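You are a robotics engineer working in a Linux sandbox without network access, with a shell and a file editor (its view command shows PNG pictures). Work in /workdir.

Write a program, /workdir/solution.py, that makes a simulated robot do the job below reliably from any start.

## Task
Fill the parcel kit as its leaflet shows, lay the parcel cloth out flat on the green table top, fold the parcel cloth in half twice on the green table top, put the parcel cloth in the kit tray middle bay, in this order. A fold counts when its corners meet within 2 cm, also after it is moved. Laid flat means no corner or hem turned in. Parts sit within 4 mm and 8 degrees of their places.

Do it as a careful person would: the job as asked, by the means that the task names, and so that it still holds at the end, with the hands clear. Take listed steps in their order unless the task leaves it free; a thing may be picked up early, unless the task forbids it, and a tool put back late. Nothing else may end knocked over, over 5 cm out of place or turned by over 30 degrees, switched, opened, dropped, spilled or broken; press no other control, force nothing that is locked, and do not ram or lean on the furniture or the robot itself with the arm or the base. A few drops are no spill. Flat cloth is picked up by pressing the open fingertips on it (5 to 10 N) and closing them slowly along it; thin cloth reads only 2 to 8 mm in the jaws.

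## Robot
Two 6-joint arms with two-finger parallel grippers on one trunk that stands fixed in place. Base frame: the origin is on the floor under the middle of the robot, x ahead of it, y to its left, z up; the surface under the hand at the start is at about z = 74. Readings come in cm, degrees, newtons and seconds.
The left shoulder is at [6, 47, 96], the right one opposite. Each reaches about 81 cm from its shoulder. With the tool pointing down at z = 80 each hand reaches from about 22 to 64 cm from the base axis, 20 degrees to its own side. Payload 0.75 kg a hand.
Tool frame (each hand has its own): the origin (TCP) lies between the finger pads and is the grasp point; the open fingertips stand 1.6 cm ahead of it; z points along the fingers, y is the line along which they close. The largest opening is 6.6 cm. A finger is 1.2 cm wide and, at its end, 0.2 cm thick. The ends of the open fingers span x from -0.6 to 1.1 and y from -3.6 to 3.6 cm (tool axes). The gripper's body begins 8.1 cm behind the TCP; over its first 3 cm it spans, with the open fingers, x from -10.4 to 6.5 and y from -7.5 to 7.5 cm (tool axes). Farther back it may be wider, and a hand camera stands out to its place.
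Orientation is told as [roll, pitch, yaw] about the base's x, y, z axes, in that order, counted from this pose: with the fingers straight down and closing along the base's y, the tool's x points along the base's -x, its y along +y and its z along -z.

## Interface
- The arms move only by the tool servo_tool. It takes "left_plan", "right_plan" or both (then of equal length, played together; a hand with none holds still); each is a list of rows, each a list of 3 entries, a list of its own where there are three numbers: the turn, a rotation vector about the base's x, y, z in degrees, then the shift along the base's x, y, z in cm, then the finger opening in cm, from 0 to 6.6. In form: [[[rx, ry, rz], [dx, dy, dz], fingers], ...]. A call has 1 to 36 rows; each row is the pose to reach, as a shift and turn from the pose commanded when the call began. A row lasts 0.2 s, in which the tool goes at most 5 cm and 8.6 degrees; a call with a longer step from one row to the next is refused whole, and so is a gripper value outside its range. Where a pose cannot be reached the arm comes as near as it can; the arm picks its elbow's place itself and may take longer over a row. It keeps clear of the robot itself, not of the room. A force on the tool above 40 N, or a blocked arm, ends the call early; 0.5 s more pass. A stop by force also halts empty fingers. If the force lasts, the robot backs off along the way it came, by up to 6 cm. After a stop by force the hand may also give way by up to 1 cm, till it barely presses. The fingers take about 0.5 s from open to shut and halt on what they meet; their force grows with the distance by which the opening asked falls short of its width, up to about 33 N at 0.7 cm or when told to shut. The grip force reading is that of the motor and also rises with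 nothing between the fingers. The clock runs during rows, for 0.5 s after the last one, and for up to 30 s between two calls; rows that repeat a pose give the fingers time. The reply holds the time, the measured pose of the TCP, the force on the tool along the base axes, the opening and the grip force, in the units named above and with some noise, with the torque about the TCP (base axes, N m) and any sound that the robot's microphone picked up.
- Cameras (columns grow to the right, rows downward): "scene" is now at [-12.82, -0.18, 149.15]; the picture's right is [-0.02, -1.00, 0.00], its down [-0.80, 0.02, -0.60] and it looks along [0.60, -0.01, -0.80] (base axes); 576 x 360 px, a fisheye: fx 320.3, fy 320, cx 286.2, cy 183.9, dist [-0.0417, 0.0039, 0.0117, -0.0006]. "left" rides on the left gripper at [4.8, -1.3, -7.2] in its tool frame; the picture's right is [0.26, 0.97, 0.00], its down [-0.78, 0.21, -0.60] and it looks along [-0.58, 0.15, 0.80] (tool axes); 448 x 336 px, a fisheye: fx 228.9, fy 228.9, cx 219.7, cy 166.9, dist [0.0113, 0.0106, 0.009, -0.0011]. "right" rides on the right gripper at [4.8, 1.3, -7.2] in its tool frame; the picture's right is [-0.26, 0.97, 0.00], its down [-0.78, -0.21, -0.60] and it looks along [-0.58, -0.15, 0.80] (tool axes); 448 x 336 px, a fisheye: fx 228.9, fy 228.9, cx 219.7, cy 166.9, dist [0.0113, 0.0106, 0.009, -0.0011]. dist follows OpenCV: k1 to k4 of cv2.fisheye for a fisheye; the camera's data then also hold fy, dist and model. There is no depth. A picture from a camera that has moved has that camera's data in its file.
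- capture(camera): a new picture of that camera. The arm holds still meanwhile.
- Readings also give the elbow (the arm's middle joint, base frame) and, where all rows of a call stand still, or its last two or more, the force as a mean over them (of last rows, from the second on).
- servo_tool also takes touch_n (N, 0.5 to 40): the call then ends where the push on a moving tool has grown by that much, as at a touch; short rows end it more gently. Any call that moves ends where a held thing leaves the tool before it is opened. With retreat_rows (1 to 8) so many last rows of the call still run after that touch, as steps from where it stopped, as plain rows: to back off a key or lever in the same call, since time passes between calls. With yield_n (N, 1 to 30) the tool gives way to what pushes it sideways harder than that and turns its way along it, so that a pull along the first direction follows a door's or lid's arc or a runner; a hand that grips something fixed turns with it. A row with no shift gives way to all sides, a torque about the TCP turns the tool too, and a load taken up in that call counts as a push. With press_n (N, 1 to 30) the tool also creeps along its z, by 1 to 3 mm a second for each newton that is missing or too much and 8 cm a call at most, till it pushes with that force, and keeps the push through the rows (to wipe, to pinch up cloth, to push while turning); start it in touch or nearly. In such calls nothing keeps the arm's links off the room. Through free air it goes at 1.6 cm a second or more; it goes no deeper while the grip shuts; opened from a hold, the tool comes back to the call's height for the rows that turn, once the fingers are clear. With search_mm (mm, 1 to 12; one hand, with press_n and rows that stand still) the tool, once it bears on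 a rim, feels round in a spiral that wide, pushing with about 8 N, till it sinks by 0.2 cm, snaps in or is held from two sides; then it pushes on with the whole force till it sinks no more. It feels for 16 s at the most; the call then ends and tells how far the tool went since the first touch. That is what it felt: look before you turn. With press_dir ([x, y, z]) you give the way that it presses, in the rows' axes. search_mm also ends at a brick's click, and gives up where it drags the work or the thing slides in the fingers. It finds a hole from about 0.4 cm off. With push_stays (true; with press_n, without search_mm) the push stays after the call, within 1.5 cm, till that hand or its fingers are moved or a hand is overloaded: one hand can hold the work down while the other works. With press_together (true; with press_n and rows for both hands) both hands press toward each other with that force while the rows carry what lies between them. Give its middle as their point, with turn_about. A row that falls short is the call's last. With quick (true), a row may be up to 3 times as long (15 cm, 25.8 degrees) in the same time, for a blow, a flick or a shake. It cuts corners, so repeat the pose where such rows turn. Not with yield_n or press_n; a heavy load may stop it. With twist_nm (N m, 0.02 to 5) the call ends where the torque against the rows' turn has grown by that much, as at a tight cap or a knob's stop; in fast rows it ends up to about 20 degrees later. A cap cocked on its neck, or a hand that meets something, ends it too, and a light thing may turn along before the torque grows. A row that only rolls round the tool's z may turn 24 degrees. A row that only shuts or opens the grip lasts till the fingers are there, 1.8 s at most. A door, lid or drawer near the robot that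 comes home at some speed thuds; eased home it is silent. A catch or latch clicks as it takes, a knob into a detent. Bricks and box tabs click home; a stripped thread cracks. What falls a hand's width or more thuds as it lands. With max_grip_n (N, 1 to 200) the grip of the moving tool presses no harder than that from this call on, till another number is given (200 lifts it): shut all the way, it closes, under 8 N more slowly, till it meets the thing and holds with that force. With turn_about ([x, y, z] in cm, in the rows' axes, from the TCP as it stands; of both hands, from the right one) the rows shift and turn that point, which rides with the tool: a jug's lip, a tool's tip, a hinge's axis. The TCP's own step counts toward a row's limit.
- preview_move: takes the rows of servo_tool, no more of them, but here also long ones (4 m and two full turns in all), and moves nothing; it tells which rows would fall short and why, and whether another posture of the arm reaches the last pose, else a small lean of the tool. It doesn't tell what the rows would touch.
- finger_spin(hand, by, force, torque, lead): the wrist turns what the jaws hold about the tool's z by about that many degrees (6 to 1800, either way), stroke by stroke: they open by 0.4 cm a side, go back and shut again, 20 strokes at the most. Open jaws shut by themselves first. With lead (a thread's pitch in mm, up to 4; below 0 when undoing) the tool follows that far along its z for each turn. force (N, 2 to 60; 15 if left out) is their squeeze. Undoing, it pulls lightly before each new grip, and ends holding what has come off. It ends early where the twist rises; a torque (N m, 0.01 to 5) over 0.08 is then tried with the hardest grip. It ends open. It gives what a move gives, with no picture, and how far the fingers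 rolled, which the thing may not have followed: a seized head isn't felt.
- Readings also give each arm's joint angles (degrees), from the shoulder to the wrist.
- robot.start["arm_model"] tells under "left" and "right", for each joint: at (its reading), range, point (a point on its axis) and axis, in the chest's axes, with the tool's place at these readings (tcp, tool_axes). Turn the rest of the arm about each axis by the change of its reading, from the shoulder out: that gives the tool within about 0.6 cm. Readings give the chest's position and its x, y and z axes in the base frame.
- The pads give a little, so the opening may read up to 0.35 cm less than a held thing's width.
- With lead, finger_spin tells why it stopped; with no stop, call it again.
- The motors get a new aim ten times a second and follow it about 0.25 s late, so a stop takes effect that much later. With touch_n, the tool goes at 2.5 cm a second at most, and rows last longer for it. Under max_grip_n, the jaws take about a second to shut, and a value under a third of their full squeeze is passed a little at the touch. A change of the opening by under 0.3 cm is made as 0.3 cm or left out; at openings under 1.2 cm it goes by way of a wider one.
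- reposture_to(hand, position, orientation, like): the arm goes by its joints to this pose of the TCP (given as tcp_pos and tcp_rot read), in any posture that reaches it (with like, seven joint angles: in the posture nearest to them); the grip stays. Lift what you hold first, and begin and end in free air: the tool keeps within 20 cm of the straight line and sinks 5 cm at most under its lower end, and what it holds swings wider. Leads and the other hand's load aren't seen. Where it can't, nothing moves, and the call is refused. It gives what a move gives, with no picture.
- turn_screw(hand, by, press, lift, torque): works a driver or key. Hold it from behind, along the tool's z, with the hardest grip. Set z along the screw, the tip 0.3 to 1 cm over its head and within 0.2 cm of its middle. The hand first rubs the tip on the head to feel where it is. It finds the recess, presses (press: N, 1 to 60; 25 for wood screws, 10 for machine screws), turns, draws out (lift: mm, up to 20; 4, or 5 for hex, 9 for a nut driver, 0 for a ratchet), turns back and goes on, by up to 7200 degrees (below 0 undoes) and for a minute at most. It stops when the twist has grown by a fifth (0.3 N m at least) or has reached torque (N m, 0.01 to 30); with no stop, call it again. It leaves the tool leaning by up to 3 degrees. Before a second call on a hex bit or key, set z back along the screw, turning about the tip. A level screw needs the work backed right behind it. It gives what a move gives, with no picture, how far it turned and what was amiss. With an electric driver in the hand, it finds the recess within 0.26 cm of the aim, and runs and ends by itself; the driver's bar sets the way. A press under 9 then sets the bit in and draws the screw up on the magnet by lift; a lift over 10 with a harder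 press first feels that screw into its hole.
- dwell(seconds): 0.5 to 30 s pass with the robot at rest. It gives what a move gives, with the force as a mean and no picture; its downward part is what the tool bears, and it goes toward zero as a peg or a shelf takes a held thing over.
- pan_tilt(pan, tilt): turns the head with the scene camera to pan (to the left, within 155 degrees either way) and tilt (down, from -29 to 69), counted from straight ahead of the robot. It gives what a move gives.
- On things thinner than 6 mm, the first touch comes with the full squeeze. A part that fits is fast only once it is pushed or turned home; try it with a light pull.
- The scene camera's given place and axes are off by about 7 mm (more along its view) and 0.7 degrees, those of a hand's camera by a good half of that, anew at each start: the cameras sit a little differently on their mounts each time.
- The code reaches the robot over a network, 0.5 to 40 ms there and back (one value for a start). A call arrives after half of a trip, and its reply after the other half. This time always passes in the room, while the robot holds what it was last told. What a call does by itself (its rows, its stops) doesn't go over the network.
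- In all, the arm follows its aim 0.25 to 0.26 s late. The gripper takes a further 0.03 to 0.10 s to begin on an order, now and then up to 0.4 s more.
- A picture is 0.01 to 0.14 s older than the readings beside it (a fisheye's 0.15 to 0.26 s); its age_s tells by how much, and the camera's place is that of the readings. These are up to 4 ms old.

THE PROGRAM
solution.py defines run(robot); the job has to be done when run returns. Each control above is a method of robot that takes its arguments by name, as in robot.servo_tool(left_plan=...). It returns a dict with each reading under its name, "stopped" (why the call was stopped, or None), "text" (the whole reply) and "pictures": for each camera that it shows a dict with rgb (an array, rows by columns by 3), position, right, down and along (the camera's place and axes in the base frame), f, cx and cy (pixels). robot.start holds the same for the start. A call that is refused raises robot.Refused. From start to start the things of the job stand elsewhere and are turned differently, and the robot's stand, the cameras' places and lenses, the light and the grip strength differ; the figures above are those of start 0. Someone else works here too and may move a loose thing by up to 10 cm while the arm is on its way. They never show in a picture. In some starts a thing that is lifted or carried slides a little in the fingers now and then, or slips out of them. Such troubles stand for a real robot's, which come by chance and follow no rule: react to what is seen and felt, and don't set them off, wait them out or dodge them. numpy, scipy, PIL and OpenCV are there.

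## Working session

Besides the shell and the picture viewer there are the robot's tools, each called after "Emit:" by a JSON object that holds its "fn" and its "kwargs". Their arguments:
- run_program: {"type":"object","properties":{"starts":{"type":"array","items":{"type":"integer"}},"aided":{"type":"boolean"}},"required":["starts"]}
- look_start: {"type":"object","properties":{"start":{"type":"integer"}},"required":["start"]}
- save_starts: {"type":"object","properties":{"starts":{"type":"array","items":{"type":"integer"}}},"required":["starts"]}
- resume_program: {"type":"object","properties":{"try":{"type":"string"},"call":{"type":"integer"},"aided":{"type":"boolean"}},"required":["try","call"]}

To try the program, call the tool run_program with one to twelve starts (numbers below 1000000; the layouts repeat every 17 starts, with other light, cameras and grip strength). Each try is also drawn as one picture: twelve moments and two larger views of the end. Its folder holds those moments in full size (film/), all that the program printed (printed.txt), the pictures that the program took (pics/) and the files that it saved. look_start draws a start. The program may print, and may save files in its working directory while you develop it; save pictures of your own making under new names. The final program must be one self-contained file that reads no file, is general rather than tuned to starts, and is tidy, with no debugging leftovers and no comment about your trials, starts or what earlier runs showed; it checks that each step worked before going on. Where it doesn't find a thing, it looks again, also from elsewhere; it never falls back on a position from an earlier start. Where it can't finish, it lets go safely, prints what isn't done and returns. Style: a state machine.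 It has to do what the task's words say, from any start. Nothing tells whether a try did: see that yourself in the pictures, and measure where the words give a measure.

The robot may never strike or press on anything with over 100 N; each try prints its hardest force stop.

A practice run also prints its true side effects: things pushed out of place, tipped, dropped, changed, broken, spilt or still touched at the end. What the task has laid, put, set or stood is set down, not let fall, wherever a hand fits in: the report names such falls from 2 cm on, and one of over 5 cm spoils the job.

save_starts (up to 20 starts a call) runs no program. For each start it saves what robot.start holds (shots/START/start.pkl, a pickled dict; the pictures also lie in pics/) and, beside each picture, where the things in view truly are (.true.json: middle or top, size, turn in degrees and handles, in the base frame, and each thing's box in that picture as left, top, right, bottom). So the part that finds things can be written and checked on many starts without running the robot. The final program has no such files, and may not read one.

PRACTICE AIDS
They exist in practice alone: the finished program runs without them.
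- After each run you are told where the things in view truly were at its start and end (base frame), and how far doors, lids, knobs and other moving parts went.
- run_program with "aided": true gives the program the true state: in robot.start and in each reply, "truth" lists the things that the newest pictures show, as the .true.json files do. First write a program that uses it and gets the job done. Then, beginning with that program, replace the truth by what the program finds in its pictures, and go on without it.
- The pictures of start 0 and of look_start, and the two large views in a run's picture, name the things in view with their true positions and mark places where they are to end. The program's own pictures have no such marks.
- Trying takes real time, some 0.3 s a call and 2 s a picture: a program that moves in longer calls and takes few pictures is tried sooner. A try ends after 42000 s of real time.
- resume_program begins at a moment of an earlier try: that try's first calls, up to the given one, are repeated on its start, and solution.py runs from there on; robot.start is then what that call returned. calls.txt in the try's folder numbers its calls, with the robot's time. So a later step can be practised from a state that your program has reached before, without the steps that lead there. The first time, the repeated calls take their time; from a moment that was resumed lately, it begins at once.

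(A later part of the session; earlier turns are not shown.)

```bash
cd /workdir && cat src/e_outline.py && cat src/z_job.py && cat dev/dbg.py
```

```text
# ---------------------------------------------------------------- seeing the cloth

LONG, SHORT = 41.5, 29.1


class Corner:
    """A tip of the cloth's outline, the heading into the cloth there, and how like a free corner it is."""

    def __init__(self, point, inward, score):
        self.point, self.inward, self.score = on_table(point), inward, score


class Outline:
    """What some views show of the cloth on the table, or of its part about a spot."""

    STEP = 0.2

    def __init__(self, views, front, spot=None):
        low, high = ((0, -48), (front + 58, 40)) if spot is None else (spot[:2] - 10, spot[:2] + 10)
        chart = self.chart = Chart((max(low[0], front + 0.3), low[1]), high, self.STEP)
        total, weights = 0, 1e-6
        for view in views:
            values, seen = chart.draw(view, view.covered(), TABLE + 0.15)
            weight = seen * (view.lens[0] / norm(on_table(chart.xy) - view.eye)) ** 2 * (4 - 3 * values)
            total, weights = total + weight * values, weights + weight
        self.values, self.seen = np.float32(total / weights), np.uint8(weights > 1e-3)
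        if low[0] < front + 0.3 and len(self.values) > 8:
            self.values[:7] = np.minimum(self.values[:7], cv2.dilate(self.values[7:8], np.ones((1, 9))))
        self.mask = largest(cv2.morphologyEx(np.uint8(self.values > 0.5), cv2.MORPH_OPEN, np.ones((3, 3))), 3)
        self.area = self.mask.sum() * self.STEP ** 2
        if self.area < (25 if spot is None else 5):
            raise Retry("the cloth is not in view")
        cells = cv2.findContours(np.uint8(self.mask), cv2.RETR_EXTERNAL, cv2.CHAIN_APPROX_NONE)[0][0][:, 0, ::-1]
        rim = chart.place(np.vstack([cells, cells[:1]]))
        arcs = np.r_[0, np.cumsum(norm(np.diff(rim, axis=0)))]
        rim = np.stack([np.interp(np.arange(0, arcs[-1], self.STEP), arcs, column) for column in rim.T], -1)
        self.rim = sum(np.roll(rim, k, 0) for k in (-1, 0, 1)) / 3
        self.sure = self.at(cv2.erode(self.seen, np.ones((5, 5)), borderValue=0), self.rim) > 0
        self.middle = on_table(chart.xy[self.mask].mean(0))

    def at(self, image, points):
        return sample(image, self.chart.cell(points)[..., ::-1])

    def corners(self):
        """The tips of the outline, the likeliest corners first."""
        rim, count = self.rim, len(self.rim)
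        sides, bows, straights, gaps = [], [], [], []
        for sense in (1, -1):
            arcs = rim[(np.arange(count)[:, None] + sense * np.arange(4, 50)) % count]
            side = unit(arcs[:, 12:17].mean(1) - arcs[:, :3].mean(1))
            across = side[:, ::-1] * (1, -1)
            offsets = np.abs(((arcs - arcs[:, :3].mean(1)[:, None]) * across[:, None]).sum(-1))
            sides.append(side)
            bows.append(offsets[:, :18].max(1))
            straights.append(np.cumprod(offsets < 0.3 + 0.015 * np.arange(46), 1).mean(1))
            gaps.append(((rim - arcs[:, :3].mean(1)) * across).sum(-1))
        angles = np.degrees(np.arccos(np.clip((sides[0] * sides[1]).sum(-1), -1, 1)))
        inward = unit(sides[0] + sides[1])
        scores = (np.exp(-0.5 * ((angles - 88) / 16) ** 2) / (1 + (np.hypot(*bows) / 0.45) ** 2)
                  / (1 + (np.hypot(*gaps) / 0.35) ** 2) * (0.3 + 0.7 * np.sqrt(straights[0] * straights[1])))
        scores = np.maximum(scores * (0.12 + 0.88 * self.sure), 0.04 * (1 - angles / 160))
        scores *= self.at(np.uint8(self.mask), rim + 1.5 * inward) > 0
        corners = []
        while scores.max() > 0.005:
            k = scores.argmax()
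            corners.append(Corner(rim[k] - 0.15 * inward[k], heading(inward[k]), scores[k]))
            scores[norm(rim - rim[k]) < 3] = 0
        return corners

    def border(self, a, b, shares, reach):
        """How far the border lies to the right of the line from a to b, at these shares of it; nan where unseen."""
        steps = np.linspace(-reach, reach, 81)
        points = (a + shares[:, None] * (b - a))[:, None] + steps[:, None] * np.cross(unit(b - a), Z)
        values = self.at(self.values, points)
        inside = np.minimum.accumulate(np.maximum.accumulate(values[:, ::-1], 1)[:, ::-1], 1)
        known = (self.at(self.seen, points) > 0).all(1) & (inside[:, 0] > 0.9) & (inside[:, -1] < 0.1)
        return np.where(known, reach * (2 * inside.mean(1) - 1), np.nan)

    def tip(self, corner, one, other, span, reach):
        """Where the two edges meet that leave about this corner in these directions; None if they are not seen."""
        shares = np.linspace(0.1, 1, 28)
        for reach in (reach, 0.7):
            moves = []
            for along, inward in ((one, other), (other, one)):
                ends = (corner, corner + span * along)
                line = (*ends, shares) if np.cross(along, inward)[2] > 0 else (*ends[::-1], 1 - shares)
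                moves.append(straight(shares, self.border(*line, reach))[0] * inward)
            corner = corner - sum(moves)
            if np.isnan(corner).any():
                return None
        return corner

    def hem(self, a, b):
        """The share of the straight way from a to b that runs along the rim."""
        return (norm(np.linspace(a, b, 25)[:, None, :2] - self.rim).min(1) < 1.2).mean()

    def quad(self):
        """The corners, anticlockwise, at which the outline's four straight sides meet."""
        corners = on_table(cv2.boxPoints(cv2.minAreaRect(np.float32(self.rim))))
        corners = corners[np.argsort(heading(corners - corners.mean(0)))]
        shares = np.linspace(0.12, 0.88, 30)
        for reach in (2.0, 0.8):
            lines = []
            for a, b in zip(corners, np.roll(corners, -1, 0)):
                ends = straight(shares, self.border(a, b, shares, reach))
                a, b = np.array([a, b]) + np.nan_to_num(ends)[:, None] * np.cross(unit(b - a), Z)
                lines.append(np.cross([*a[:2], 1], [*b[:2], 1]))
            meets = np.cross(np.roll(lines, 1, 0), lines)
            corners = on_table(meets[:, :2] / meets[:, 2:])
        return corners

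    def fault(self, size, over, under, flat):
        """What keeps the outline from being a rectangle of this size, within these margins; None if nothing."""
        quad = self.quad()
        sides = norm(np.roll(quad, -1, 0) - quad)
        misses = sides - np.tile(sorted(size, reverse=bool(sides[0] > sides[1])), 2)
        polygon = np.float32(quad[:, :2])
        depths = np.array([cv2.pointPolygonTest(polygon, point, True) for point in self.rim[self.sure].tolist()])
        clear = norm(self.rim[self.sure][:, None] - polygon).min(1) > 4
        sharp = [corner.point for corner in self.corners() if corner.score > 0.06]
        tips = [min((norm(point - corner) for point in sharp), default=np.inf) for corner in quad]
        log('shape', sides, 'area', self.area / np.prod(size), cv2.contourArea(polygon) / np.prod(size), 'depths', depths.min(), depths[clear].max(), 'tips', tips, 'sure', self.sure.mean())  # DBG
        if misses.max() > over or misses.min() < -under:
            return f"it measures {sides[::2].mean():.1f} by {sides[1::2].mean():.1f} cm"
        if max(-depths.min(), depths[clear].max()) > (1.6 if flat else 2.5):
            return "a side is not straight"
        if flat and max(tips) > 1.8:
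            return "a corner is turned in"
        if flat and cv2.contourArea(polygon) < 0.945 * np.prod(size):
            return "it is wrinkled"
        return None


def straight(shares, values):
    """The values at shares 0 and 1 of a straight line through the known values, outliers left aside."""
    known = np.isfinite(values)
    if known.sum() < 4:
        return np.full(2, np.nan)
    factors, values = np.stack([1 - shares, shares], -1)[known], values[known]
    ends = np.full(2, np.median(values))
    for scale in (0.6, 0.3, 0.2, 0.2):
        weights = 1 / (1 + ((values - factors @ ends) / scale) ** 2)
        ends = np.linalg.solve(factors.T * weights @ factors + 0.02 * np.array([[1, -1], [-1, 1]]), factors.T @ (weights * values))
    return ends

# ---------------------------------------------------------------- the job

class Job:
    """The state machine. Each state gives the name of the next one."""

    PATIENCE = {"kit": 20, "cloth": 46}

    def __init__(self, robot):
        self.rig = Rig(robot)
        self.finder = Finder(self.rig)
        self.kit = Kit(self.rig, self.finder)
        self.cloth = Cloth(self.rig, self.finder)
        self.calibrated = False
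        self.views = []

    @property
    def carrier(self):
        return next((arm for arm in self.rig.arms[::-1] if arm.load), None)

    @property
    def progress(self):
        return sum(slot.thing is not None for slot in self.kit.slots) + self.cloth.stage

    def wake(self):
        rig = self.rig
        rig.call("pan_tilt", pan=-3, tilt=52)
        rig.must({arm: arm.line(arm.tcp, pose(pos(arm.tcp) * (0, 1, 0) + (28, 0, 106), DOWN)) for arm in rig.arms})
        rig.park(*rig.arms)
        return "calibrate"

    def calibrate(self):
        self.finder.overview()
        snap('scene', self.finder.scene)  # DBG
        self.views = self.finder.calibrate()
        self.calibrated = True
        return "survey"

    def survey(self):
        self.finder.look_around(self.views)
        for t in self.finder.parts: log(t.shape.name, t.T, dbg.truth(t) if t.T is not None else '')  # DBG
        self.views = []
        return "take"

    def take(self):
        return self.kit.take() if self.kit.slot else "inspect"

    def pass_on(self):
        self.kit.pass_block()
        return "seat"

    def set_down(self):
        self.kit.set_down(self.carrier)
        return "take"

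    def seat(self):
        self.kit.seat()
        return "take"

    def inspect(self):
        return self.cloth.inspect()

    def spread(self):
        return self.cloth.spread()

    def fetch(self):
        return self.cloth.fetch()

    def fold(self):
        return self.cloth.fold()

    def stow(self):
        return self.cloth.stow()

    def check(self):
        return self.cloth.check()

    def regain(self):
        """Lays down whatever of the cloth the hands still hold."""
        self.cloth.put_down()
        return "inspect"

    def recover(self):
        """Frees the hands, looks at everything anew, and goes back to the step that is due."""
        rig, finder, kit = self.rig, self.finder, self.kit
        for arm in rig.arms[::-1]:
            if arm.load and not holds(arm, arm.load.shape):
                if rig.other(arm).load is None:
                    arm.load.T = arm.tcp @ arm.held
                    finder.lose(arm.load)
                arm.load = None
        if rig.left.load and rig.right.load:
            kit.let_go(rig.left, OPEN, 8)
        for arm in rig.arms:
            if not arm.load and arm.grip < 1:
                rig.fingers({arm: OPEN})
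            rig.rise(arm)
        if not self.calibrated:
            rig.park(*rig.arms)
            return "calibrate"
        if not self.carrier:
            kit.check_slot()
        rig.park(*rig.arms)
        tray = finder.tray.T
        finder.refresh(finder.overview())
        snap('recover', finder.scene)  # DBG
        if not self.carrier:
            finder.look_around([finder.scene], (False, True), finder.trace)
            return "take"
        arm, thing = self.carrier, self.carrier.load
        moved = norm(pos(finder.tray.T) - pos(tray)) > 1
        crowded = kit.staging(arm, thing, arm.held, kit.free_spots(thing))[1] is None
        if thing.standing and thing.shape is kit.slot.shape and (moved or crowded):
            return "seat" if arm is rig.right else "pass on" if isinstance(thing.shape, Block) else "set down"
        return "set down"

    def give_up(self):
        """Puts down what the hands hold, and tells what is left to do."""
        left = [f"the {slot.shape.name} is not in its place" for slot in self.kit.slots if not slot.thing]
        print("Not done:", "; ".join(left + list(Cloth.DUTIES[self.cloth.stage:])))
        for arm in self.rig.arms[::-1]:
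            if arm.load:
                self.kit.abandon(arm)
        if not self.kit.slot:
            self.cloth.put_down()
        return "finish"

    def finish(self):
        for arm in self.rig.arms:
            self.rig.rise(arm)
        self.rig.park(*self.rig.arms)
        return "done"

    STATES = {"wake": wake, "calibrate": calibrate, "survey": survey, "take": take, "pass on": pass_on,
              "set down": set_down, "seat": seat, "recover": recover, "inspect": inspect, "spread": spread,
              "fetch": fetch, "fold": fold, "stow": stow, "check": check, "regain": regain,
              "give up": give_up, "finish": finish}

    def run(self, state="wake"):
        best, idle = self.progress, 0
        while state != "done":
            dbg.mark(self, state, globals())  # DBG
            try:
                state = self.STATES[state](self)
            except Retry as problem:
                print(f"{state}: {problem}")
                log('RETRY', problem)  # DBG
                state = {"give up": "finish", "finish": "done"}.get(state, "recover" if self.kit.slot else "regain")
            best, idle = max(best, self.progress), 0 if self.progress > best else idle + 1
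            if idle >= self.PATIENCE["kit" if self.kit.slot else "cloth"] and state not in ("finish", "done"):
                state = "give up"


def run(robot):
    if (again := dbg.resumed(robot, globals())): return again[0].run(again[1])  # DBG
    Job(robot).run()
import numpy as np, pickle, cv2, time, os
from PIL import Image
np.set_printoptions(suppress=True,linewidth=220,precision=2)
QUIET=[False]; ECHO=[False]; STATE={'t':0,'n':0}
def fmt(a):
    if isinstance(a,np.ndarray) and a.shape==(4,4):
        return 'P(%.2f %.2f %.2f|x %.1f|z %.3f %.3f %.3f)'%(*a[:3,3],np.degrees(np.arctan2(a[1,0],a[0,0])),*a[:3,2])
    if isinstance(a,(float,np.floating)): return '%.2f'%a
    if isinstance(a,(list,tuple)): return '('+' '.join(fmt(x) for x in a)+')'
    return str(a)
def log(*a):
    s='[%d %.0f] '%(STATE['n'],STATE['t'])+' '.join(fmt(x) for x in a)
    if ECHO[0]: print(s)
    elif not QUIET[0]:
        with open('log.txt','a') as f: f.write(s+'\n')
def keep(name,obj):
    if ECHO[0] or QUIET[0]: return
    os.makedirs('keep',exist_ok=True)
    pickle.dump(obj,open('keep/%s.pkl'%name,'wb'))
def overlay(view,items=(),z=1):
    im=view.rgb.copy(); im[view.hidden>0]=im[view.hidden>0]//2+np.uint8([0,0,50])
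    im=cv2.resize(im,None,fx=z,fy=z,interpolation=cv2.INTER_CUBIC)
    for k,it in enumerate(items):
        P=it[0].edges(it[1],view.eye)[0] if isinstance(it,tuple) else np.reshape(it,(-1,3))
        for u in (view.pixel(P)+.5)*z-.5: cv2.circle(im,(int(round(u[0])),int(round(u[1]))),1 if isinstance(it,tuple) else 2,[(0,255,255),(255,255,0),(255,0,255)][k%3],-1)
    return im
def snap(name,view,items=()):
    if ECHO[0] or QUIET[0]: return
    os.makedirs('dbg',exist_ok=True)
    im=view if isinstance(view,np.ndarray) else overlay(view,items,2)
    Image.fromarray(im).save('dbg/%04d_%s.jpg'%(STATE['n'],name.replace(' ','_')),quality=90)
def truth(thing):
    """the true entry nearest to a thing's supposed middle, as text"""
    try:
        T=thing.T;m=thing.middle if hasattr(thing.shape,'length') else T[:3,3]-T[:3,2]*thing.shape.half[2]
        t=min((t for t in STATE['truth'] if t['name']==thing.shape.name),key=lambda t:np.linalg.norm(t['centre']-m))
        return 'mine-true %s true %s yaw %s tilt %s'%((m-t['centre']).round(2),t['centre'],t.get('yaw'),t.get('tilt'))
    except Exception as e: return ''
def _shared(G): return {k:v for k,v in G.items() if k in ('TRAY','BLACK','PINK','REEL','BOTTLE','CANDLE','WAX','SEAL','LEAFLET')}
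def checkpoint(job,state,G):
    if ECHO[0] or QUIET[0]: return
    ids={id(v):k for k,v in _shared(G).items()};ids[id(job.rig.robot)]='robot'
    class P(pickle.Pickler):
        def persistent_id(s,o):
            if isinstance(o,type) and G.get(o.__name__) is o: return 'class '+o.__name__
            return ids.get(id(o))
        def reducer_override(s,o):
            if type(o).__name__=='View': return (object.__new__,(type(o),),dict(o.__dict__,maps=None))
            return NotImplemented
    os.makedirs('keep',exist_ok=True)
    P(open('keep/ck%04d.pkl'%STATE['n'],'wb'),2).dump((job,state,dict(STATE)))
def restore(path,robot,G):
    class U(pickle.Unpickler):
        def persistent_load(s,k): return robot if k=='robot' else G[k[6:]] if k.startswith('class ') else G[k]
    job,state,st=U(open(path,'rb')).load();STATE.update(st)
    return job,state
def resumed(robot,G):
    """(job,state) if this run is a resume; dev/resume.json maps 'time' of the moment to a checkpoint"""
    import glob,json
    if robot.start.get('time',0)<1: return None
    best=None
    for d in open('/workdir/dev/resume.txt').read().split():
        for l in open(f'/workdir/runs/{d}/log.txt'):
            if ' CHECKPOINT ' in l:
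                w=l.split();k=w.index('CHECKPOINT');miss=abs(float(w[k+2])-robot.start['left_tcp_pos'][0])+abs(float(w[k+3])-robot.start['right_tcp_pos'][1])+abs(float(w[k+4])-robot.start['time'])/20
                if best is None or miss<=best[0]: best=(miss,f'/workdir/runs/{d}/keep/ck%04d.pkl'%int(w[k+1]))
    job,state=restore(best[1],robot,G);log('resumed',best)
    return job,state
def mark(job,state,G):
    log('STATE',state,'CHECKPOINT',STATE['n'],job.rig.left.fk(job.rig.left.q)[0,3],job.rig.right.fk(job.rig.right.q)[1,3],float(STATE['t']))
    checkpoint(job,state,G)
# ---- cloth
V={}; BIAS=[np.eye(4)]
def tc():
    return next((t for t in STATE.get('truth') or [] if t['name']=='parcel cloth'),None)
def own():
    t=tc(); return None if not t or 'own_corners' not in t else np.array(t['own_corners'])@BIAS[0][:3,:3].T+BIAS[0][:3,3]
def view(c,v,name='v'):
    if ECHO[0] or QUIET[0]: return
    name+='-'+(v.arm.name if v.arm else 'scene'); snap(name,v.rgb)
    if V.get('keep'): keep('view%04d_%s'%(STATE['n'],name),dict(rgb=v.rgb,lens=v.lens,frame=v.frame,hidden=v.hidden,reference=v.reference,arm=v.arm and v.arm.name,truth=STATE.get('truth') or [],tcps=[b.tcp for b in c.rig.arms],bias=BIAS[0],tray=c.rig.things[0].T,leaflet=c.rig.things[3].T))
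def status(name):
    C=own()
    if C is not None:
        D=np.linalg.norm(C[:,None]-C,axis=-1)
        log('TRUE',name,C.round(2).tolist(),'open',tc()['lies_open'],'top',tc()['top_z'],'d01 %.1f d32 %.1f d03 %.1f d12 %.1f max %.1f'%(D[0,1],D[3,2],D[0,3],D[1,2],D.max()))
def shots(c,name):
    if not V.get('shots'): return
    for a in [a for a in c.rig.arms if a.tcp[0,3]>18 and abs(a.tcp[1,3])<56][:2]+[None]*(name!='pinched'): view(c,c.rig.picture(a),name)
    status(name); log('widths',[a.width for a in c.rig.arms],[a.tcp[:3,3] for a in c.rig.arms])
def crease(c,across):
    C=own()
    if C is None: return ''
    out=[]
    for a,b in (c.rig.arms,c.rig.arms[::-1]):
        p,q=[x.tcp[:3,:3]@(.25,0,1.6)+x.tcp[:3,3] for x in (a,b)]; d=(C-p)@across; near=np.linalg.norm(C-p,axis=1)<np.linalg.norm(C-q,axis=1)
        out.append(d[near].round(2).tolist())
    return 'true offsets %s'%out
def outline(c,vs):
    status('look')
    if ECHO[0] or QUIET[0]: return
    o=c.outline; m=o.middle; H=27; st=H/195; g=np.arange(H,-H,-st)[:390]; P=np.stack(np.meshgrid(g+m[0],g+m[1],[74.15],indexing='ij'),-1)[:,:,0]; acc=0;w=0
    for v in vs:
        k=v.sees(P)*(1/np.linalg.norm(P-v.eye,axis=-1))**8; u=v.pixel(P).astype(np.float32); acc=acc+k[...,None]*cv2.remap(v.rgb,u[...,0],u[...,1],cv2.INTER_LINEAR); w=w+k
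    im=np.ascontiguousarray(np.uint8(acc/(w[...,None]+1e-40))); U=lambda p:(int(round((m[1]+H-p[1])/st)),int(round((m[0]+H-p[0])/st)))
    for p,s in zip(o.rim,o.sure): cv2.circle(im,U(p),0,(0,0,255) if s else (255,0,255))
    for k,p in enumerate(own() if own() is not None else []): cv2.circle(im,U(p),2,(255,0,0),-1); cv2.putText(im,str(k),U(p-(2,0,0)),0,.4,(255,0,0),1)
    for k in o.corners()[:6]:
        a=np.radians(k.inward); cv2.line(im,U(k.point),U(k.point+2.3*np.array([np.cos(a),np.sin(a),0])),(0,255,255),1); cv2.putText(im,'%d'%(100*k.score),U(k.point+(1,0,0)),0,.45,(255,255,0),1)
    cv2.putText(im,'%.0f %.0f'%tuple(m[:2]),(300,385),0,.45,(255,255,255),1); snap('top',im)
def behind(corner,folds,share):
    """the true verdict, where there is one"""
    C=own()
    if C is None or not V.get('true behind'): return share
    near=C[np.argsort(np.linalg.norm(C[:,:2]-corner[:2],axis=1))[:2*folds]]
    low=near[:,2].min()<75.6; log('true behind',low,near[:,2]); return float(low)
```

```bash
cd /workdir && cat src/d_rig.py
```

```text
# ---------------------------------------------------------------- the robot in its room

class Thing:
    """Something on the table or in a hand; T is None while its place is not known."""

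    def __init__(self, shape, T=None):
        self.shape, self.T, self.placed = shape, T, False
        self.handled = 0

    def distance(self, points):
        return self.shape.distance(apply(inv(self.T), points))

    @property
    def middle(self):
        return apply(self.T, self.shape.length / 2 * Z) if isinstance(self.shape, Part) else pos(self.T)

    @property
    def top(self):
        return TABLE + (27 if self.shape is LEAFLET else 10)

    @property
    def standing(self):
        return self.T[2, 2] > 0.9


class Rig:
    """Moves the arms clear of what is known to stand about, and takes pictures."""

    def __init__(self, robot):
        self.robot = robot
        self.arms = self.left, self.right = [Arm(name, robot.start) for name in ("left", "right")]
        self.things = []
        self.calibration = self.reference = None

    def other(self, arm):
        return self.left if arm is self.right else self.right

    def call(self, name, **arguments):
        try:
            reply = getattr(self.robot, name)(**arguments)
        except self.robot.Refused as refusal:
            raise Retry(f"{name} was refused: {refusal}")
        dbg.STATE['n'] += 1; dbg.STATE['t'] = reply.get('time', dbg.STATE['t']); dbg.STATE['truth'] = reply.get('truth') or dbg.STATE.get('truth')  # DBG
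        if name == 'servo_tool' and (extra := [l for l in reply['text'].splitlines() if l.strip() and not re.match(r'(time|left_|right_|chest|head|truth)', l)]): log('TEXT', ' | '.join(extra)[:400])  # DBG
        if "left_tcp_pos" in reply:
            for arm in self.arms:
                arm.read(reply)
                if reply.get("stopped"):
                    arm.resync()
        return reply

    # ------------------------------------------------------------ moving

    def follow(self, paths, free=True, openings=None, cloth=None, **options):
        """Plays joint paths together, the fingers going evenly to any openings; free: nothing is to be touched.

        With cloth ("held" or "pressed") the move goes on after a finger has lost touch with it.
        """
        count = max(len(path) for path in paths.values()) + 1
        grips = {arm: np.full(count, arm.grip) for arm in paths}
        for arm, opening in (openings or {}).items():
            arm.grip = opening
            grips[arm] = np.interp(np.arange(count), (-1, count - 2), (arm.width, opening)).clip(0, OPEN)
        paths = {arm: np.vstack([path] + [path[-1]] * (count - len(path))) for arm, path in paths.items()}
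        plans = {arm: arm.commands(path) for arm, path in paths.items()}
        starts, done, shortfalls = {arm: arm.joints for arm in paths}, 0, 0
        while done < count:
            rows = {arm: self.rows(arm, poses[done:done + 36], grips[arm][done:]) for arm, poses in plans.items()}
            length = min(len(r) for r in rows.values())
            reply = self.call("servo_tool", **{arm.name + "_plan": r[:length] for arm, r in rows.items()}, **options)
            slip = cloth and re.search(r"row (\d+).*left the tool", reply["stopped"] or "")
            if slip:
                for arm in paths if cloth == "pressed" else ():
                    arm.command = arm.fk(arm.q)
                done += max(1, min(int(slip[1]), length - 1))
                continue
            if reply["stopped"]:
                return reply["stopped"]
            for arm, r in rows.items():
                spin, shift, _ = r[length - 1]
                arm.command = pose(pos(arm.command) + shift, rot(spin) @ arm.command[:3, :3])
            if any(norm(pos(arm.command) - pos(arm.fk(arm.q))) > 5 for arm in paths):
                for arm in paths:
                    arm.resync()
                shortfalls += 1
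                log('short', done, length, count, [arm.tcp for arm in paths])  # DBG
                if not cloth or shortfalls > 8:
                    return "the arm fell short"
                gaps = sum(norm(pos(poses[done:done + length]) - pos(arm.command)) for arm, poses in plans.items())
                length = min(gaps.argmin() + 2, count - done - 1)
            done += length
        for arm, path in paths.items():
            if free:
                arm.learn(path[-1] - (path[-4] if count > 3 else starts[arm]))
        return None

    @staticmethod
    def rows(arm, poses, grips):
        """Servo rows to as many of these poses as one call can take."""
        rows, last = [], np.zeros(6)
        for T, grip in zip(poses, grips):
            row = np.r_[rotvec(T[:3, :3] @ arm.command[:3, :3].T), pos(T) - pos(arm.command)]
            excess = max(norm(row[:3] - last[:3]) / 8.4, norm(row[3:] - last[3:]) / 4.9)
            if excess > 1 and rows:
                break
            last = row / max(excess, 1)
            rows.append([last[:3].tolist(), last[3:].tolist(), float(grip)])
        return rows

    def must(self, paths, **options):
        stopped = self.follow(paths, **options)
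        if stopped:
            raise Retry(f"a move was stopped: {stopped}")

    def slide(self, arm, *poses, step=3.0, **options):
        """Moves the tool straight through these poses."""
        self.must({arm: self.way(arm, poses, step)}, **options)

    @staticmethod
    def way(arm, poses, step):
        path = np.vstack([arm.line(A, B, step) for A, B in zip([arm.tcp, *poses], poses)])
        if np.abs(np.diff(np.vstack([arm.joints, path]), axis=0)).max() > 40:
            raise Retry(f"the {arm.name} arm cannot go that way")
        return path

    def glide(self, stops, step=2.0, **options):
        """Moves the tools in step with each other, each straight through its list of poses."""
        stops = {arm: [arm.tcp, *poses] for arm, poses in stops.items()}
        legs = {arm: [(A, pos(B) - pos(A), rotvec(B[:3, :3] @ A[:3, :3].T)) for A, B in zip(poses, poses[1:])]
                for arm, poses in stops.items()}
        rows = np.max([[max(norm(shift) / step, norm(spin) / 6, 1e-3) for _, shift, spin in own]
                       for own in legs.values()], 0)
        ends = np.r_[0, np.cumsum(rows)]
        moments = np.interp(eased(ends[-1]) * ends[-1], ends, np.arange(len(ends)))
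        paths = {}
        for arm, own in legs.items():
            index = np.minimum(moments.astype(int), len(own) - 1)
            poses = [pose(pos(own[k][0]) + s * own[k][1], rot(s * own[k][2]) @ own[k][0][:3, :3])
                     for k, s in zip(index, moments - index)]
            paths[arm] = arm.ik(np.array(poses))[0]
            if np.abs(np.diff(np.vstack([arm.joints, paths[arm]]), axis=0)).max() > 40:
                raise Retry(f"the {arm.name} arm cannot go that way")
        self.must(paths, **options)

    def settle(self, arm, T, point=(0, 0, 0), within=0.06):
        """Corrects the last bit, until this point of the tool is over its place at T."""
        for _ in range(4):
            miss = apply(arm.tcp, point) - apply(T, point)
            log('settle', miss) if VERBOSE else 0  # DBG
            if norm(miss * (1, 1, 0.3)) < within:
                return
            self.must({arm: arm.ik(T)[0][None]})

    def fingers(self, openings, force=200, step=OPEN):
        """Opens or shuts the fingers by so many cm a row; tells whether nothing stopped them."""
        for attempt in range(3):
            count = int(np.ceil(max(abs(opening - arm.width) for arm, opening in openings.items()) / step))
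            plans = {}
            for arm, opening in openings.items():
                arm.grip = float(np.clip(opening, 0, OPEN))
                widths = np.r_[np.linspace(min(arm.width, OPEN), arm.grip, count + 1)[1:], arm.grip].clip(0)
                plans[arm.name + "_plan"] = [[[0, 0, 0], [0, 0, 0], width] for width in widths.tolist()]
            if not self.call("servo_tool", max_grip_n=force, **plans)["stopped"]:
                return attempt == 0
        raise Retry("the fingers keep being stopped")

    # ------------------------------------------------------------ keeping clear

    def clearance(self, arm, poses, opening=None, ignore=(), alone=False, loaded=False):
        """For each tool pose, the arm's least distance from the things, the stand and the other arm."""
        centres, radii = arm.balls(poses, max(arm.width, arm.grip) if opening is None else opening)
        allowance = 2.0 * (radii == 0)
        if loaded and arm.load:
            skin = arm.load.shape.skin
            centres = np.concatenate([centres, apply(poses @ arm.held, skin)], -2)
            radii, allowance = (np.r_[values, np.zeros(len(skin))] for values in (radii, allowance))
        above = (centres[..., 2] - radii - TABLE + allowance).min(-1)
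        gaps = box_distance(centres - np.mean(STAND, 0), (STAND[1] - STAND[0]) / 2)
        carried = [a.load for a in self.arms]
        for thing in self.things:
            if thing.T is not None and thing not in ignore and thing not in carried:
                near = centres[..., 2] - radii < thing.top + 4
                gaps[near] = np.minimum(gaps[near], thing.distance(centres[near]))
        least = np.minimum((gaps - radii).min(-1), above)
        other = self.other(arm)
        if not alone and norm(pos(other.tcp) - pos(other.park)) > 8:
            least = np.minimum(least, apart((centres, radii), other.balls(other.tcp, other.width)))
        return least

    def effort(self, arm, poses, starts, opening, ignore):
        """What it costs to bring the tool from starts to poses; infinite where it cannot."""
        (q, margin), (q_start, margin_start) = arm.ik(poses), arm.ik(starts)
        margin = np.minimum(margin, margin_start)
        able = (margin > 1) & (np.abs(q - q_start).max(-1) < 60)
        gaps = np.full(len(poses), np.inf)
        for share in (0,) if starts is poses else (0, 0.25, 1):
            if able.any():
                ways = shifted(poses[able], share * (pos(starts) - pos(poses))[able])
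                gaps[able] = np.minimum(gaps[able], self.clearance(arm, ways, opening, ignore, alone=True))
                able &= gaps > 0.05
        return np.where(able, 1.2 * np.maximum(0, 1.8 - gaps) ** 2 + np.maximum(0, 1 - margin / 10)
                        + np.abs(q[:, 5] - arm.joints[5]) / 250, np.inf)

    def route(self, arm, goal, ignore=()):
        """A joint path to the goal that keeps clear of everything."""
        here, end = arm.tcp, arm.ik(goal)[0]
        ends = self.clearance(arm, np.array([here, goal]), ignore=ignore, loaded=True)

        def raised(T, height):
            inward = np.arange(0, 13, 2)[:, None] * unit((arm.shoulder - pos(T)) * (1, 1, 0))
            poses = shifted(T, (max(0, height - T[2, 3]) * Z + inward) * (height > T[2, 3]))
            return poses[(arm.ik(poses)[1] > -1).argmax()]

        def ways():
            yield arm.sweep(arm.joints, end)
            middles = [None] + [arm.ik(pose(arm.shoulder + turn(2, yaw) @ (out, 0, up), tool(yaw)))[0]
                                for out, up in ((28, 8), (22, 14)) for yaw in
                                heading(pos(np.array([here, goal])) - arm.shoulder)]
            for middle, height in itertools.product(middles, (89, 94, 99, 104, 110)):
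                A, B = raised(here, height), raised(goal, height)
                stops, margins = arm.ik(np.array([A, B]))
                if margins.min() > -2:
                    stops = stops if middle is None else [stops[0], middle, stops[1]]
                    yield np.vstack([arm.line(here, A)] * int(A[2, 3] > here[2, 3])
                                    + [arm.sweep(a, b) for a, b in zip(stops, stops[1:])]
                                    + [arm.line(B, goal)] * int(B[2, 3] > goal[2, 3]))

        best = (-np.inf, None)
        for path in ways():
            fine = np.vstack([path, (path + np.vstack([arm.joints, path[:-1]])) / 2])
            poses = arm.fk(fine)
            wanted = np.minimum(3.0, np.min([gap + 0.12 * norm(pos(poses) - pos(T))
                                             for gap, T in zip(ends, (here, goal))], 0))
            spare = (self.clearance(arm, poses, ignore=ignore, loaded=True) - wanted).min()
            if spare > -0.3:
                return path
            best = max(best, (spare, path), key=lambda entry: entry[0])
        log('route: tight', best[0], ends, here, goal)  # DBG
        if best[0] < -1.5:
            raise Retry(f"no free way for the {arm.name} arm")
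        return best[1]

    def go(self, arm, goal, ignore=()):
        self.must({arm: self.route(arm, goal, ignore)})

    def go_all(self, goals):
        """Moves the arms to their goals, together where their ways keep apart."""
        if len(goals) == 2:
            try:
                paths = {arm: self.route(arm, goal) for arm, goal in goals.items()}
            except Retry:
                paths = None
            if paths:
                rows = np.arange(max(map(len, paths.values())))
                balls = [arm.balls(arm.fk(path[np.minimum(rows, len(path) - 1)]), OPEN) for arm, path in paths.items()]
                if apart(*balls).min() > 3:
                    return self.must(paths)
        for arm in sorted(goals, key=lambda a: -self.clearance(a, goals[a][None])[0]):
            self.go(arm, goals[arm])

    def rise(self, arm):
        """Lifts the tool out from among the things."""
        T = arm.tcp
        if T[2, 3] < 88:
            way = unit(Z - T[:3, 2]) * (90 - T[2, 3])
            self.follow({arm: self.way(arm, [shifted(T, way)], 2.0)})

    def park(self, *arms):
        self.go_all({arm: arm.park for arm in arms if norm(pos(arm.tcp) - pos(arm.park)) > 3})

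    # ------------------------------------------------------------ looking

    def picture(self, arm=None):
        """A view from this arm's camera, or from the head."""
        name = arm.name if arm else "scene"
        picture = self.call("capture", camera=name)["pictures"][name]
        if arm:
            view = View(picture, arm.tcp @ arm.mount, self.reference)
            view.arm, view.q = arm, arm.q
            view.hide_fingers(arm.tcp, arm.width)
            if arm.width > OPEN - 0.2:
                arm.sight = copy.copy(view)
                view.hidden = view.hidden.copy()
        else:
            self.calibration = self.calibration or Calibration(self.arms, camera_pose(picture))
            view = View(picture, self.calibration.scene, self.reference)
            self.reference = view.reference
        for seen in self.arms:
            if seen is not arm:
                centres, radii = seen.balls(seen.tcp, seen.width)
                view.hide_balls(centres, np.maximum(radii, 0.5))
        return view

    def viewpoint(self, arm, target, distance, yaws=range(-165, 181, 15), pitches=(15, 0, 30, -15, -30, -45),
                  rolls=(0,), points=None):
        """A tool pose from which the camera has the target, and most of the points, in the free part of its picture."""
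        angles = mesh(yaws, pitches, rolls)
        R = tool(*angles.T)
        poses = pose(target - R @ (distance * unit(np.array([-0.25, 0, 1])) + pos(arm.mount)), R)
        q, margin = arm.ik(poses)
        cost = (np.abs(q - arm.joints).max(1) / 90 + np.abs(angles[:, 1] - pitches[0]) / 30
                + 100 * (margin < 3) + 100 * (self.clearance(arm, poses, loaded=True) < 3))
        for k in np.flatnonzero(cost < 100) if points is not None else ():
            arm.sight.frame = poses[k] @ arm.mount
            cost[k] += 20 * (1 - arm.sight.sees(points).mean())
        return poses[cost.argmin()] if cost.min() < 100 else None


def apart(one, two):
    """The least gap between two sets of balls."""
    (a, ra), (b, rb) = one, two
    square = (a * a).sum(-1)[..., None] + (b * b).sum(-1)[..., None, :] - 2 * a @ np.swapaxes(b, -1, -2)
    return (np.sqrt(np.maximum(square, 0)) - ra[:, None] - rb).min((-1, -2))
```

```bash
cd /workdir && grep -v TEXT runs/017_start71/log.txt | awk '/CHECKPOINT 241/{f=1} f' | cut -c1-330 | grep -v "widths\|TRUE" | head -60; grep -v TEXT runs/017_start71/log.txt | grep "did \|CHECKPOINT" | cut -c1-90; sed -n '236,300p' runs/017_start71/calls.txt | cut -c1-70
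```

```text
[241 488] STATE fold2 CHECKPOINT 241 26.54 -6.98 487.90
[241 488] fold2 way 8 5.57 (P(28.55 -6.25 76.02|x 179.0|z 0.407 0.041 -0.913) P(40.50 -5.90 75.75|x -179.7|z -0.070 0.043 -0.997))
[241 488] route: tight -2.49 [15.92 -1.47] P(26.51 28.23 100.17|x 149.8|z 0.228 -0.130 -0.965) P(25.24 -4.44 85.26|x 179.0|z 0.407 0.041 -0.913)
[244 496] learn: outlier left [ 0.   -0.73  1.03 -0.22 -0.76  0.4 ]
[246 496] gone 0.00
[249 496] XP before fold spread 42.2 rel ((-0.30 -21.30 0.10) (-0.30 -19.90 0.30) (0.80 20.90 0.20) (-0.20 20.20 0.50)) tool ((l 0 (3.80 -1.90 4.40)) (l 1 (3.70 -0.50 4.30)))
[252 502] pressed (([ 0.01  0.11 -0.16] [ 2.6 -8.8 10.4] 2.61 -23.13) ([ 0.   -0.07 -0.1 ] [ 3.2  3.8 12. ] 2.43 3.97))
[253 505] stroked (([-0.07 -0.12 -0.04] [  3.4 -12.6   3.9] 0.32) ([ 0.15 -0.18 -0.08] [-5.8 -8.4  8.7] 0.43))
[254 507] lifted 0 ((left 5.30 0.29) (right 5.30 0.43))
[259 507] XP taken spread 37.2 rel ((-0.30 -18.30 1.70) (-0.10 -18.50 4.60) (0.70 18.70 0.20) (-0.30 18.00 0.40)) tool ((l 0 (1.40 0.00 -0.50)) (l 1 (-0.00 -0.00 -3.00)))
[263 514] XP aim spread 5.9 rel ((-0.70 -2.60 4.90) (-0.40 -2.30 7.90) (1.10 2.90 0.20) (0.00 2.00 0.40)) tool ((l 0 (1.40 0.00 -0.30)) (l 1 (-0.10 0.10 -2.90)) (l 3 (2.40 5.20 3.70)))
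[263 514] aim [-1.22  0.19  0.  ] [29.41 10.58 75.5 ]
[267 517] XP landed spread 1.9 rel ((-0.30 -0.40 1.00) (-0.10 -0.10 4.00) (0.80 1.00 0.10) (-0.30 -0.40 0.10)) tool ((l 0 (1.30 -0.00 -0.20)) (l 1 (-0.10 -0.00 -2.90)) (l 2 (0.60 1.60 0.90)) (l 3 (1.70 0.10 0.60)))
[271 524] XP opened spread 2.5 rel ((-0.50 -0.80 1.30) (0.10 -0.60 4.20) (0.70 1.40 0.10) (-0.30 -0.10 0.10)) tool ((l 0 (1.40 -0.80 -0.60)) (l 1 (-0.30 -0.90 -3.10)) (l 2 (0.70 1.50 0.70)) (l 3 (1.70 -0.00 0.50)))
[275 527] XP folded spread 5.2 rel ((-0.50 0.80 1.50) (-0.10 2.70 0.80) (0.80 -1.10 0.10) (-0.20 -2.50 0.10)) tool ()
[275 527] did fold2 min 58.99
[275 527] STATE inspect CHECKPOINT 275 29.02 10.59 526.60
[275 527] route: tight -1.33 [1.92 7.18] P(41.38 10.08 84.46|x 178.1|z 0.152 0.568 -0.809) P(25.99 -5.88 99.44|x -165.0|z 0.250 0.067 -0.966)
[280 536] shape [15.95 22.4  15.41 23.23] area 1.17 1.18 depths -0.20 0.33 tips (0.59 0.49 0.77 0.77) sure 1.00
[280 536] did inspect min 59.43
[280 536] STATE stow CHECKPOINT 280 25.01 -5.33 535.70
[280 536] stow way 90 1 4.62
[280 536] stow way 90 -1 3.01
[280 536] XP stow 90 ((1.90 0.00) (0.00 0.50) (3.90 1.30) (5.20 0.20)) (P(33.28 12.52 76.24|x -83.7|z 0.069 0.412 -0.909) P(41.49 -41.98 76.70|x 178.6|z 0.000 0.000 -1.000))
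[280 536] route: tight -1.57 [5.42 1.36] P(26.08 -5.83 99.17|x -165.1|z 0.252 0.060 -0.966) P(29.99 12.31 81.24|x -83.7|z 0.069 0.412 -0.909)
[283 545] gone 0.00
[285 545] XP before stow spread 5.2 rel ((-0.50 0.80 1.50) (-0.10 2.70 0.80) (0.80 -1.10 0.10) (-0.20 -2.50 0.10)) tool ((r 0 (0.60 3.00 4.40)) (r 1 (-0.80 2.60 5.80)) (r 2 (3.10 1.90 5.00)) (r 3 (4.20 3.00 4.30)))
[286 547] learn: outlier right [-0.08  0.25 -0.72 -0.18  0.92  0.31]
[288 550] pressed (([ 0.05 -0.12 -0.19] [-2.4 -6.  10.8] -5.80 -23.15))
[289 554] stroked (([-0.96  0.19 -0.34] [ -7. -10.  10.] 0.94))
[290 556] lifted 0 ((right 6.60 0.94))
[293 556] XP taken spread 4.4 rel ((1.10 0.90 3.60) (0.80 1.80 2.40) (-0.40 -0.70 0.10) (-1.60 -1.90 0.30)) tool ((r 0 (-1.60 0.30 -1.20)) (r 1 (-2.00 0.70 0.20)) (r 2 (1.10 2.30 1.20)) (r 3 (1.90 3.60 0.40)))
[297 567] XP hanging spread 26.4 rel ((-4.90 -11.60 26.40) (-4.40 -9.20 4.60) (4.90 12.90 0.20) (4.40 8.00 2.70)) tool ((r 0 (-1.40 0.20 -1.50)))
[300 572] XP landed spread 24.0 rel ((12.00 -5.40 2.60) (-8.30 -12.20 3.50) (-1.80 10.90 0.20) (-1.90 6.60 3.00)) tool ((r 0 (-1.30 0.30 -1.50)))
[303 574] XP opened spread 24.0 rel ((12.10 -4.60 2.40) (-8.30 -12.50 3.50) (-1.80 10.70 0.20) (-1.90 6.40 3.10)) tool ((r 0 (-1.40 1.40 -1.50)))
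[306 577] XP stowed spread 24.0 rel ((12.10 -4.60 2.40) (-8.30 -12.50 3.50) (-1.80 10.70 0.20) (-1.90 6.40 3.10)) tool ()
[306 577] did stow min 64.80
[306 577] STATE check CHECKPOINT 306 23.58 -41.83 577.00
[308 582] check 81 165 39 194
[308 582] did check min 65.45
[308 582] STATE finish CHECKPOINT 308 23.58 -34.02 581.70
[308 582] did finish min 65.45
[308 582] REAL MIN 65.45 cpu 30.87
[0 0] STATE wake CHECKPOINT 0 35.20 -41.21 0.00
[3 9] did wake min 0.42
[3 9] STATE calibrate CHECKPOINT 3 24.21 -57.87 8.90
[35 69] did calibrate min 3.86
[35 69] STATE survey CHECKPOINT 35 22.59 -58.17 68.60
[35 69] did survey min 4.02
[35 69] STATE clear CHECKPOINT 35 22.59 -58.17 68.60
[82 227] did clear min 14.71
[82 227] STATE inspect CHECKPOINT 82 24.59 -92.28 226.90
[89 236] did inspect min 15.33
[89 236] STATE spread CHECKPOINT 89 48.03 -26.65 236.10
[136 318] did spread min 32.07
[136 318] STATE inspect CHECKPOINT 136 24.76 -7.99 317.50
[140 321] did inspect min 32.31
[140 321] STATE spread CHECKPOINT 140 36.82 -11.88 321.30
[168 380] did spread min 40.30
[168 380] STATE inspect CHECKPOINT 168 22.73 -8.20 380.30
[172 384] did inspect min 40.55
[172 384] STATE spread CHECKPOINT 172 36.94 -12.03 384.30
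[203 441] did spread min 48.67
[203 441] STATE inspect CHECKPOINT 203 22.43 -11.30 440.60
[213 451] did inspect min 49.16
[213 451] STATE fold CHECKPOINT 213 42.60 -11.77 450.60
[237 485] did fold min 53.54
[237 485] STATE inspect CHECKPOINT 237 42.38 -6.99 484.70
[241 488] did inspect min 53.73
[241 488] STATE fold2 CHECKPOINT 241 26.54 -6.98 487.90
[275 527] did fold2 min 58.99
[275 527] STATE inspect CHECKPOINT 275 29.02 10.59 526.60
[280 536] did inspect min 59.43
[280 536] STATE stow CHECKPOINT 280 25.01 -5.33 535.70
[306 577] did stow min 64.80
[306 577] STATE check CHECKPOINT 306 23.58 -41.83 577.00
[308 582] did check min 65.45
[308 582] STATE finish CHECKPOINT 308 23.58 -34.02 581.70
[308 582] did finish min 65.45
236 481.9 s capture
237 484.7 s servo_tool
238 487.9 s servo_tool
239 487.9 s capture
240 488.0 s capture
241 488.1 s capture
242 491.1 s servo_tool
243 494.6 s servo_tool
244 496.5 s servo_tool
245 496.5 s capture
246 496.6 s capture
247 496.8 s capture
248 496.8 s capture
249 496.9 s capture
250 498.4 s servo_tool
251 500.0 s servo_tool
252 501.5 s servo_tool
253 505.4 s servo_tool
254 506.9 s servo_tool
255 506.9 s capture
256 507.0 s capture
257 507.1 s capture
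258 507.2 s capture
259 507.2 s capture
260 514.2 s servo_tool
261 514.2 s capture
262 514.2 s capture
263 514.3 s capture
264 517.1 s servo_tool
265 517.1 s capture
266 517.1 s capture
267 517.2 s capture
268 523.9 s servo_tool
269 523.9 s capture
270 524.0 s capture
271 524.1 s capture
272 526.6 s servo_tool
273 526.6 s capture
274 526.7 s capture
275 526.8 s capture
276 529.3 s servo_tool
277 535.7 s servo_tool
278 535.7 s capture
279 535.8 s capture
280 535.8 s capture
281 541.1 s servo_tool
282 545.0 s servo_tool
283 545.0 s capture
284 545.1 s capture
285 545.2 s capture
286 546.8 s servo_tool
287 548.3 s servo_tool
288 549.8 s servo_tool
289 554.3 s servo_tool
290 556.0 s servo_tool
291 556.0 s capture
292 556.1 s capture
293 556.2 s capture
294 563.9 s servo_tool
295 566.6 s servo_tool
296 566.6 s capture
297 566.7 s capture
298 572.4 s servo_tool
299 572.4 s capture
300 572.5 s capture
```

```bash
cd /workdir && ls runs/017_start71/dbg | tail -60 | tr '\n' ' '; cat dev/m.py dev/zoom1.py dev/z2.py dev/cv.py | cut -c1-260
```

```text
0213_top.jpg 0213_v-scene.jpg 0215_v-left.jpg 0216_v-right.jpg 0222_pinched-left.jpg 0223_pinched-right.jpg 0226_hanging-left.jpg 0227_hanging-right.jpg 0228_hanging-scene.jpg 0230_landing-left.jpg 0231_landing-right.jpg 0232_landing-scene.jpg 0234_opened-left.jpg 0235_opened-right.jpg 0236_opened-scene.jpg 0239_v-left.jpg 0240_v-right.jpg 0241_top.jpg 0241_v-scene.jpg 0245_v-left.jpg 0246_v-right.jpg 0247_before_fold-left.jpg 0248_before_fold-right.jpg 0249_before_fold-scene.jpg 0255_pinched-left.jpg 0256_pinched-right.jpg 0257_taken-left.jpg 0258_taken-right.jpg 0259_taken-scene.jpg 0261_aim-left.jpg 0262_aim-right.jpg 0263_aim-scene.jpg 0265_landed-left.jpg 0266_landed-right.jpg 0267_landed-scene.jpg 0269_opened-left.jpg 0270_opened-right.jpg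 0271_opened-scene.jpg 0273_folded-left.jpg 0274_folded-right.jpg 0275_folded-scene.jpg 0278_v-left.jpg 0279_v-right.jpg 0280_top.jpg 0280_v-scene.jpg 0283_v-right.jpg 0284_before_stow-right.jpg 0285_before_stow-scene.jpg 0291_pinched-right.jpg 0292_taken-right.jpg 0293_taken-scene.jpg 0296_hanging-right.jpg 0297_hanging-scene.jpg 0299_landed-right.jpg 0300_landed-scene.jpg 0302_opened-right.jpg 0303_opened-scene.jpg 0305_stowed-right.jpg 0306_stowed-scene.jpg 0308_check-right.jpg # usage: m.py run cols scale pattern...   montage of dbg pictures
import sys,glob; sys.path.insert(0,'/workdir/dev')
from cam import *
run,cols,scale=sys.argv[1],int(sys.argv[2]),float(sys.argv[3])
fs=[f for p in sys.argv[4:] for f in sorted(glob.glob(f'/workdir/runs/{run}/{p}' if '/' in p else f'/workdir/runs/{run}/dbg/*{p}*'))]
mont([np.array(Image.open(f).convert('RGB')) for f in fs],cols,'/workdir/pics/a.png',scale,[f.split('/')[-3][-8:]+' '+f.split('/')[-1] for f in fs]);print(len(fs))
# closest raw views of one true corner
import sys; sys.path.insert(0,'/workdir/dev')
from cv import *
ims=[];names=[]
k=int(sys.argv[2])
for run in eval(sys.argv[1]):
    out=[]
    for f in sorted(glob.glob(f'/workdir/runs/{run}/keep/view*_v-[lr]*.pkl')):
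        v=load(f)
        if v.C is not None and norm(v.eye-v.C[k])<22 and v.C[k][2]<77:
            u=v.pixel(v.C[k][None])[0]
            if 30<u[0]<418 and 30<u[1]<306: out.append((v,u))
    for v,u in out[:4]:
        M=np.float32([[2.4,0,150-2.4*u[0]],[0,2.4,150-2.4*u[1]]]); im=cv2.warpAffine(v.rgb,M,(300,300),flags=cv2.INTER_CUBIC); cv2.circle(im,(150,150),2,(255,0,0),-1)
        ims.append(im); names.append('%s %s'%(run[-2:],v.name[-12:]))
mont(ims,4,'/workdir/pics/a.png',1.0,names)
# z2.py RUN "[(start,call,corner),...]" : close-ups of corners in the views of a look
import sys; sys.path.insert(0,'/workdir/dev')
from cv import *
ims=[];names=[]
for s,n,k in eval(sys.argv[2]):
    fs=[f for f in sorted(glob.glob(f'/workdir/runs/{sys.argv[1]}_start{s}/keep/view*.pkl')) if n-6<int(f.split('view')[-1][:4])<=n+int(sys.argv[3])]
    vs=[load(f) for f in fs]; C=[v for v in vs if v.C is not None][-1].C[k] if int(sys.argv[3])==0 else [v for v in vs if v.C is not None][0].C[k]
    vs=sorted([v for v in vs if v.sees(C[None])[0] or 1],key=lambda v: norm(v.eye-C))[:2]
    for v in vs: ims.append(ortho(v,C,9,.06,.3)); names.append('%d %d c%d %s'%(s,n,k,v.name[-5:]))
mont(ims,6,'/workdir/pics/a.png',1,names)
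# helpers to look at kept cloth views offline
import sys,glob,pickle; sys.path.insert(0,'/workdir/dev')
import dbg; dbg.ECHO[0]=True
from lib import *
from cam import mont
def load(f):
    d=pickle.load(open(f,'rb')); v=View.__new__(View); v.__dict__.update(rgb=d['rgb'],lens=d['lens'],frame=d['frame'],hidden=d['hidden'],reference=d['reference'],maps=None,floor=0.0); v.d=d
    t=next((t for t in d['truth'] if t['name']=='parcel cloth'),None); v.C=apply(d['bias'],np.array(t['own_corners'])) if t else None; v.name=f.split('/')[-3][-9:]+' '+f.split('/')[-1][4:-4]; return v
def views(run,pat): return [load(f) for f in sorted(glob.glob(f'/workdir/runs/{run}/keep/view*_{pat}.pkl'))]
def ortho(v,c,half=22,step=.1,h=.1,mark=True):
    g=np.arange(half,-half,-step); P=on_table(mesh(g+c[0],g+c[1]),h).reshape(len(g),len(g),3)
    m=v.pixel(P).astype(np.float32); im=cv2.remap(v.rgb,m[...,0],m[...,1],cv2.INTER_LINEAR)
    if mark and v.C is not None:
        for k,p in enumerate(v.C):
            p=v.eye+(p-v.eye)*(TABLE+h-v.eye[2])/(p[2]-v.eye[2]); u=(int((c[1]+half-p[1])/step),int((c[0]+half-p[0])/step)); cv2.circle(im,u,3,(255,0,0),-1); cv2.putText(im,str(k),(u[0]+4,u[1]-4),0,.5,(255,0,0),1)
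    return im
def masked(vs,leaf):
    for v in vs:
        for p in LEAFLET.pieces(): v.hide(apply(leaf,p),2)
        for p in TRAY.pieces(): v.hide(apply(v.d['tray'],p),2)
    return vs
def show(o,vs,c,H=27,marks=()):
    st=H/195; g=np.arange(H,-H,-st); P=on_table(mesh(g+c[0],g+c[1]),.15).reshape(len(g),len(g),3); acc=0;w=0
    for v in vs:
        k=v.sees(P)*(1/norm(P-v.eye))**8; acc=acc+k[...,None]*ortho(v,c,H,st,.15,False); w=w+k
    im=np.ascontiguousarray(np.uint8(acc/(w[...,None]+1e-40))[:390,:390]); U=lambda p:(int(round((c[1]+H-p[1])/st)),int(round((c[0]+H-p[0])/st)))
    for p,s in zip(o.rim,o.sure): cv2.circle(im,U(p),0,(0,0,255) if s else (255,0,255))
    if getattr(vs[0],'C',None) is not None:
        for p in vs[0].C: cv2.circle(im,U(p),3,(255,0,0),-1)
    for k in o.corners()[:6]:
        cv2.line(im,U(k.point),U(k.point+2.3*turn(2,k.inward)[:,0]),(0,255,255),1); cv2.putText(im,'%d'%(100*k.score),U(k.point+(1,0,0)),0,.45,(255,255,0),1)
    for p in marks: cv2.drawMarker(im,U(p),(255,255,255),0,8)
    return im
```

```bash
cd /workdir && python3 dev/m.py 017_start71 3 0.95 0241_top 0257_taken 0258_taken 0261_aim 0265_land 0266_land 0273_ 0274_ 0280_top
```

```text
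9
```

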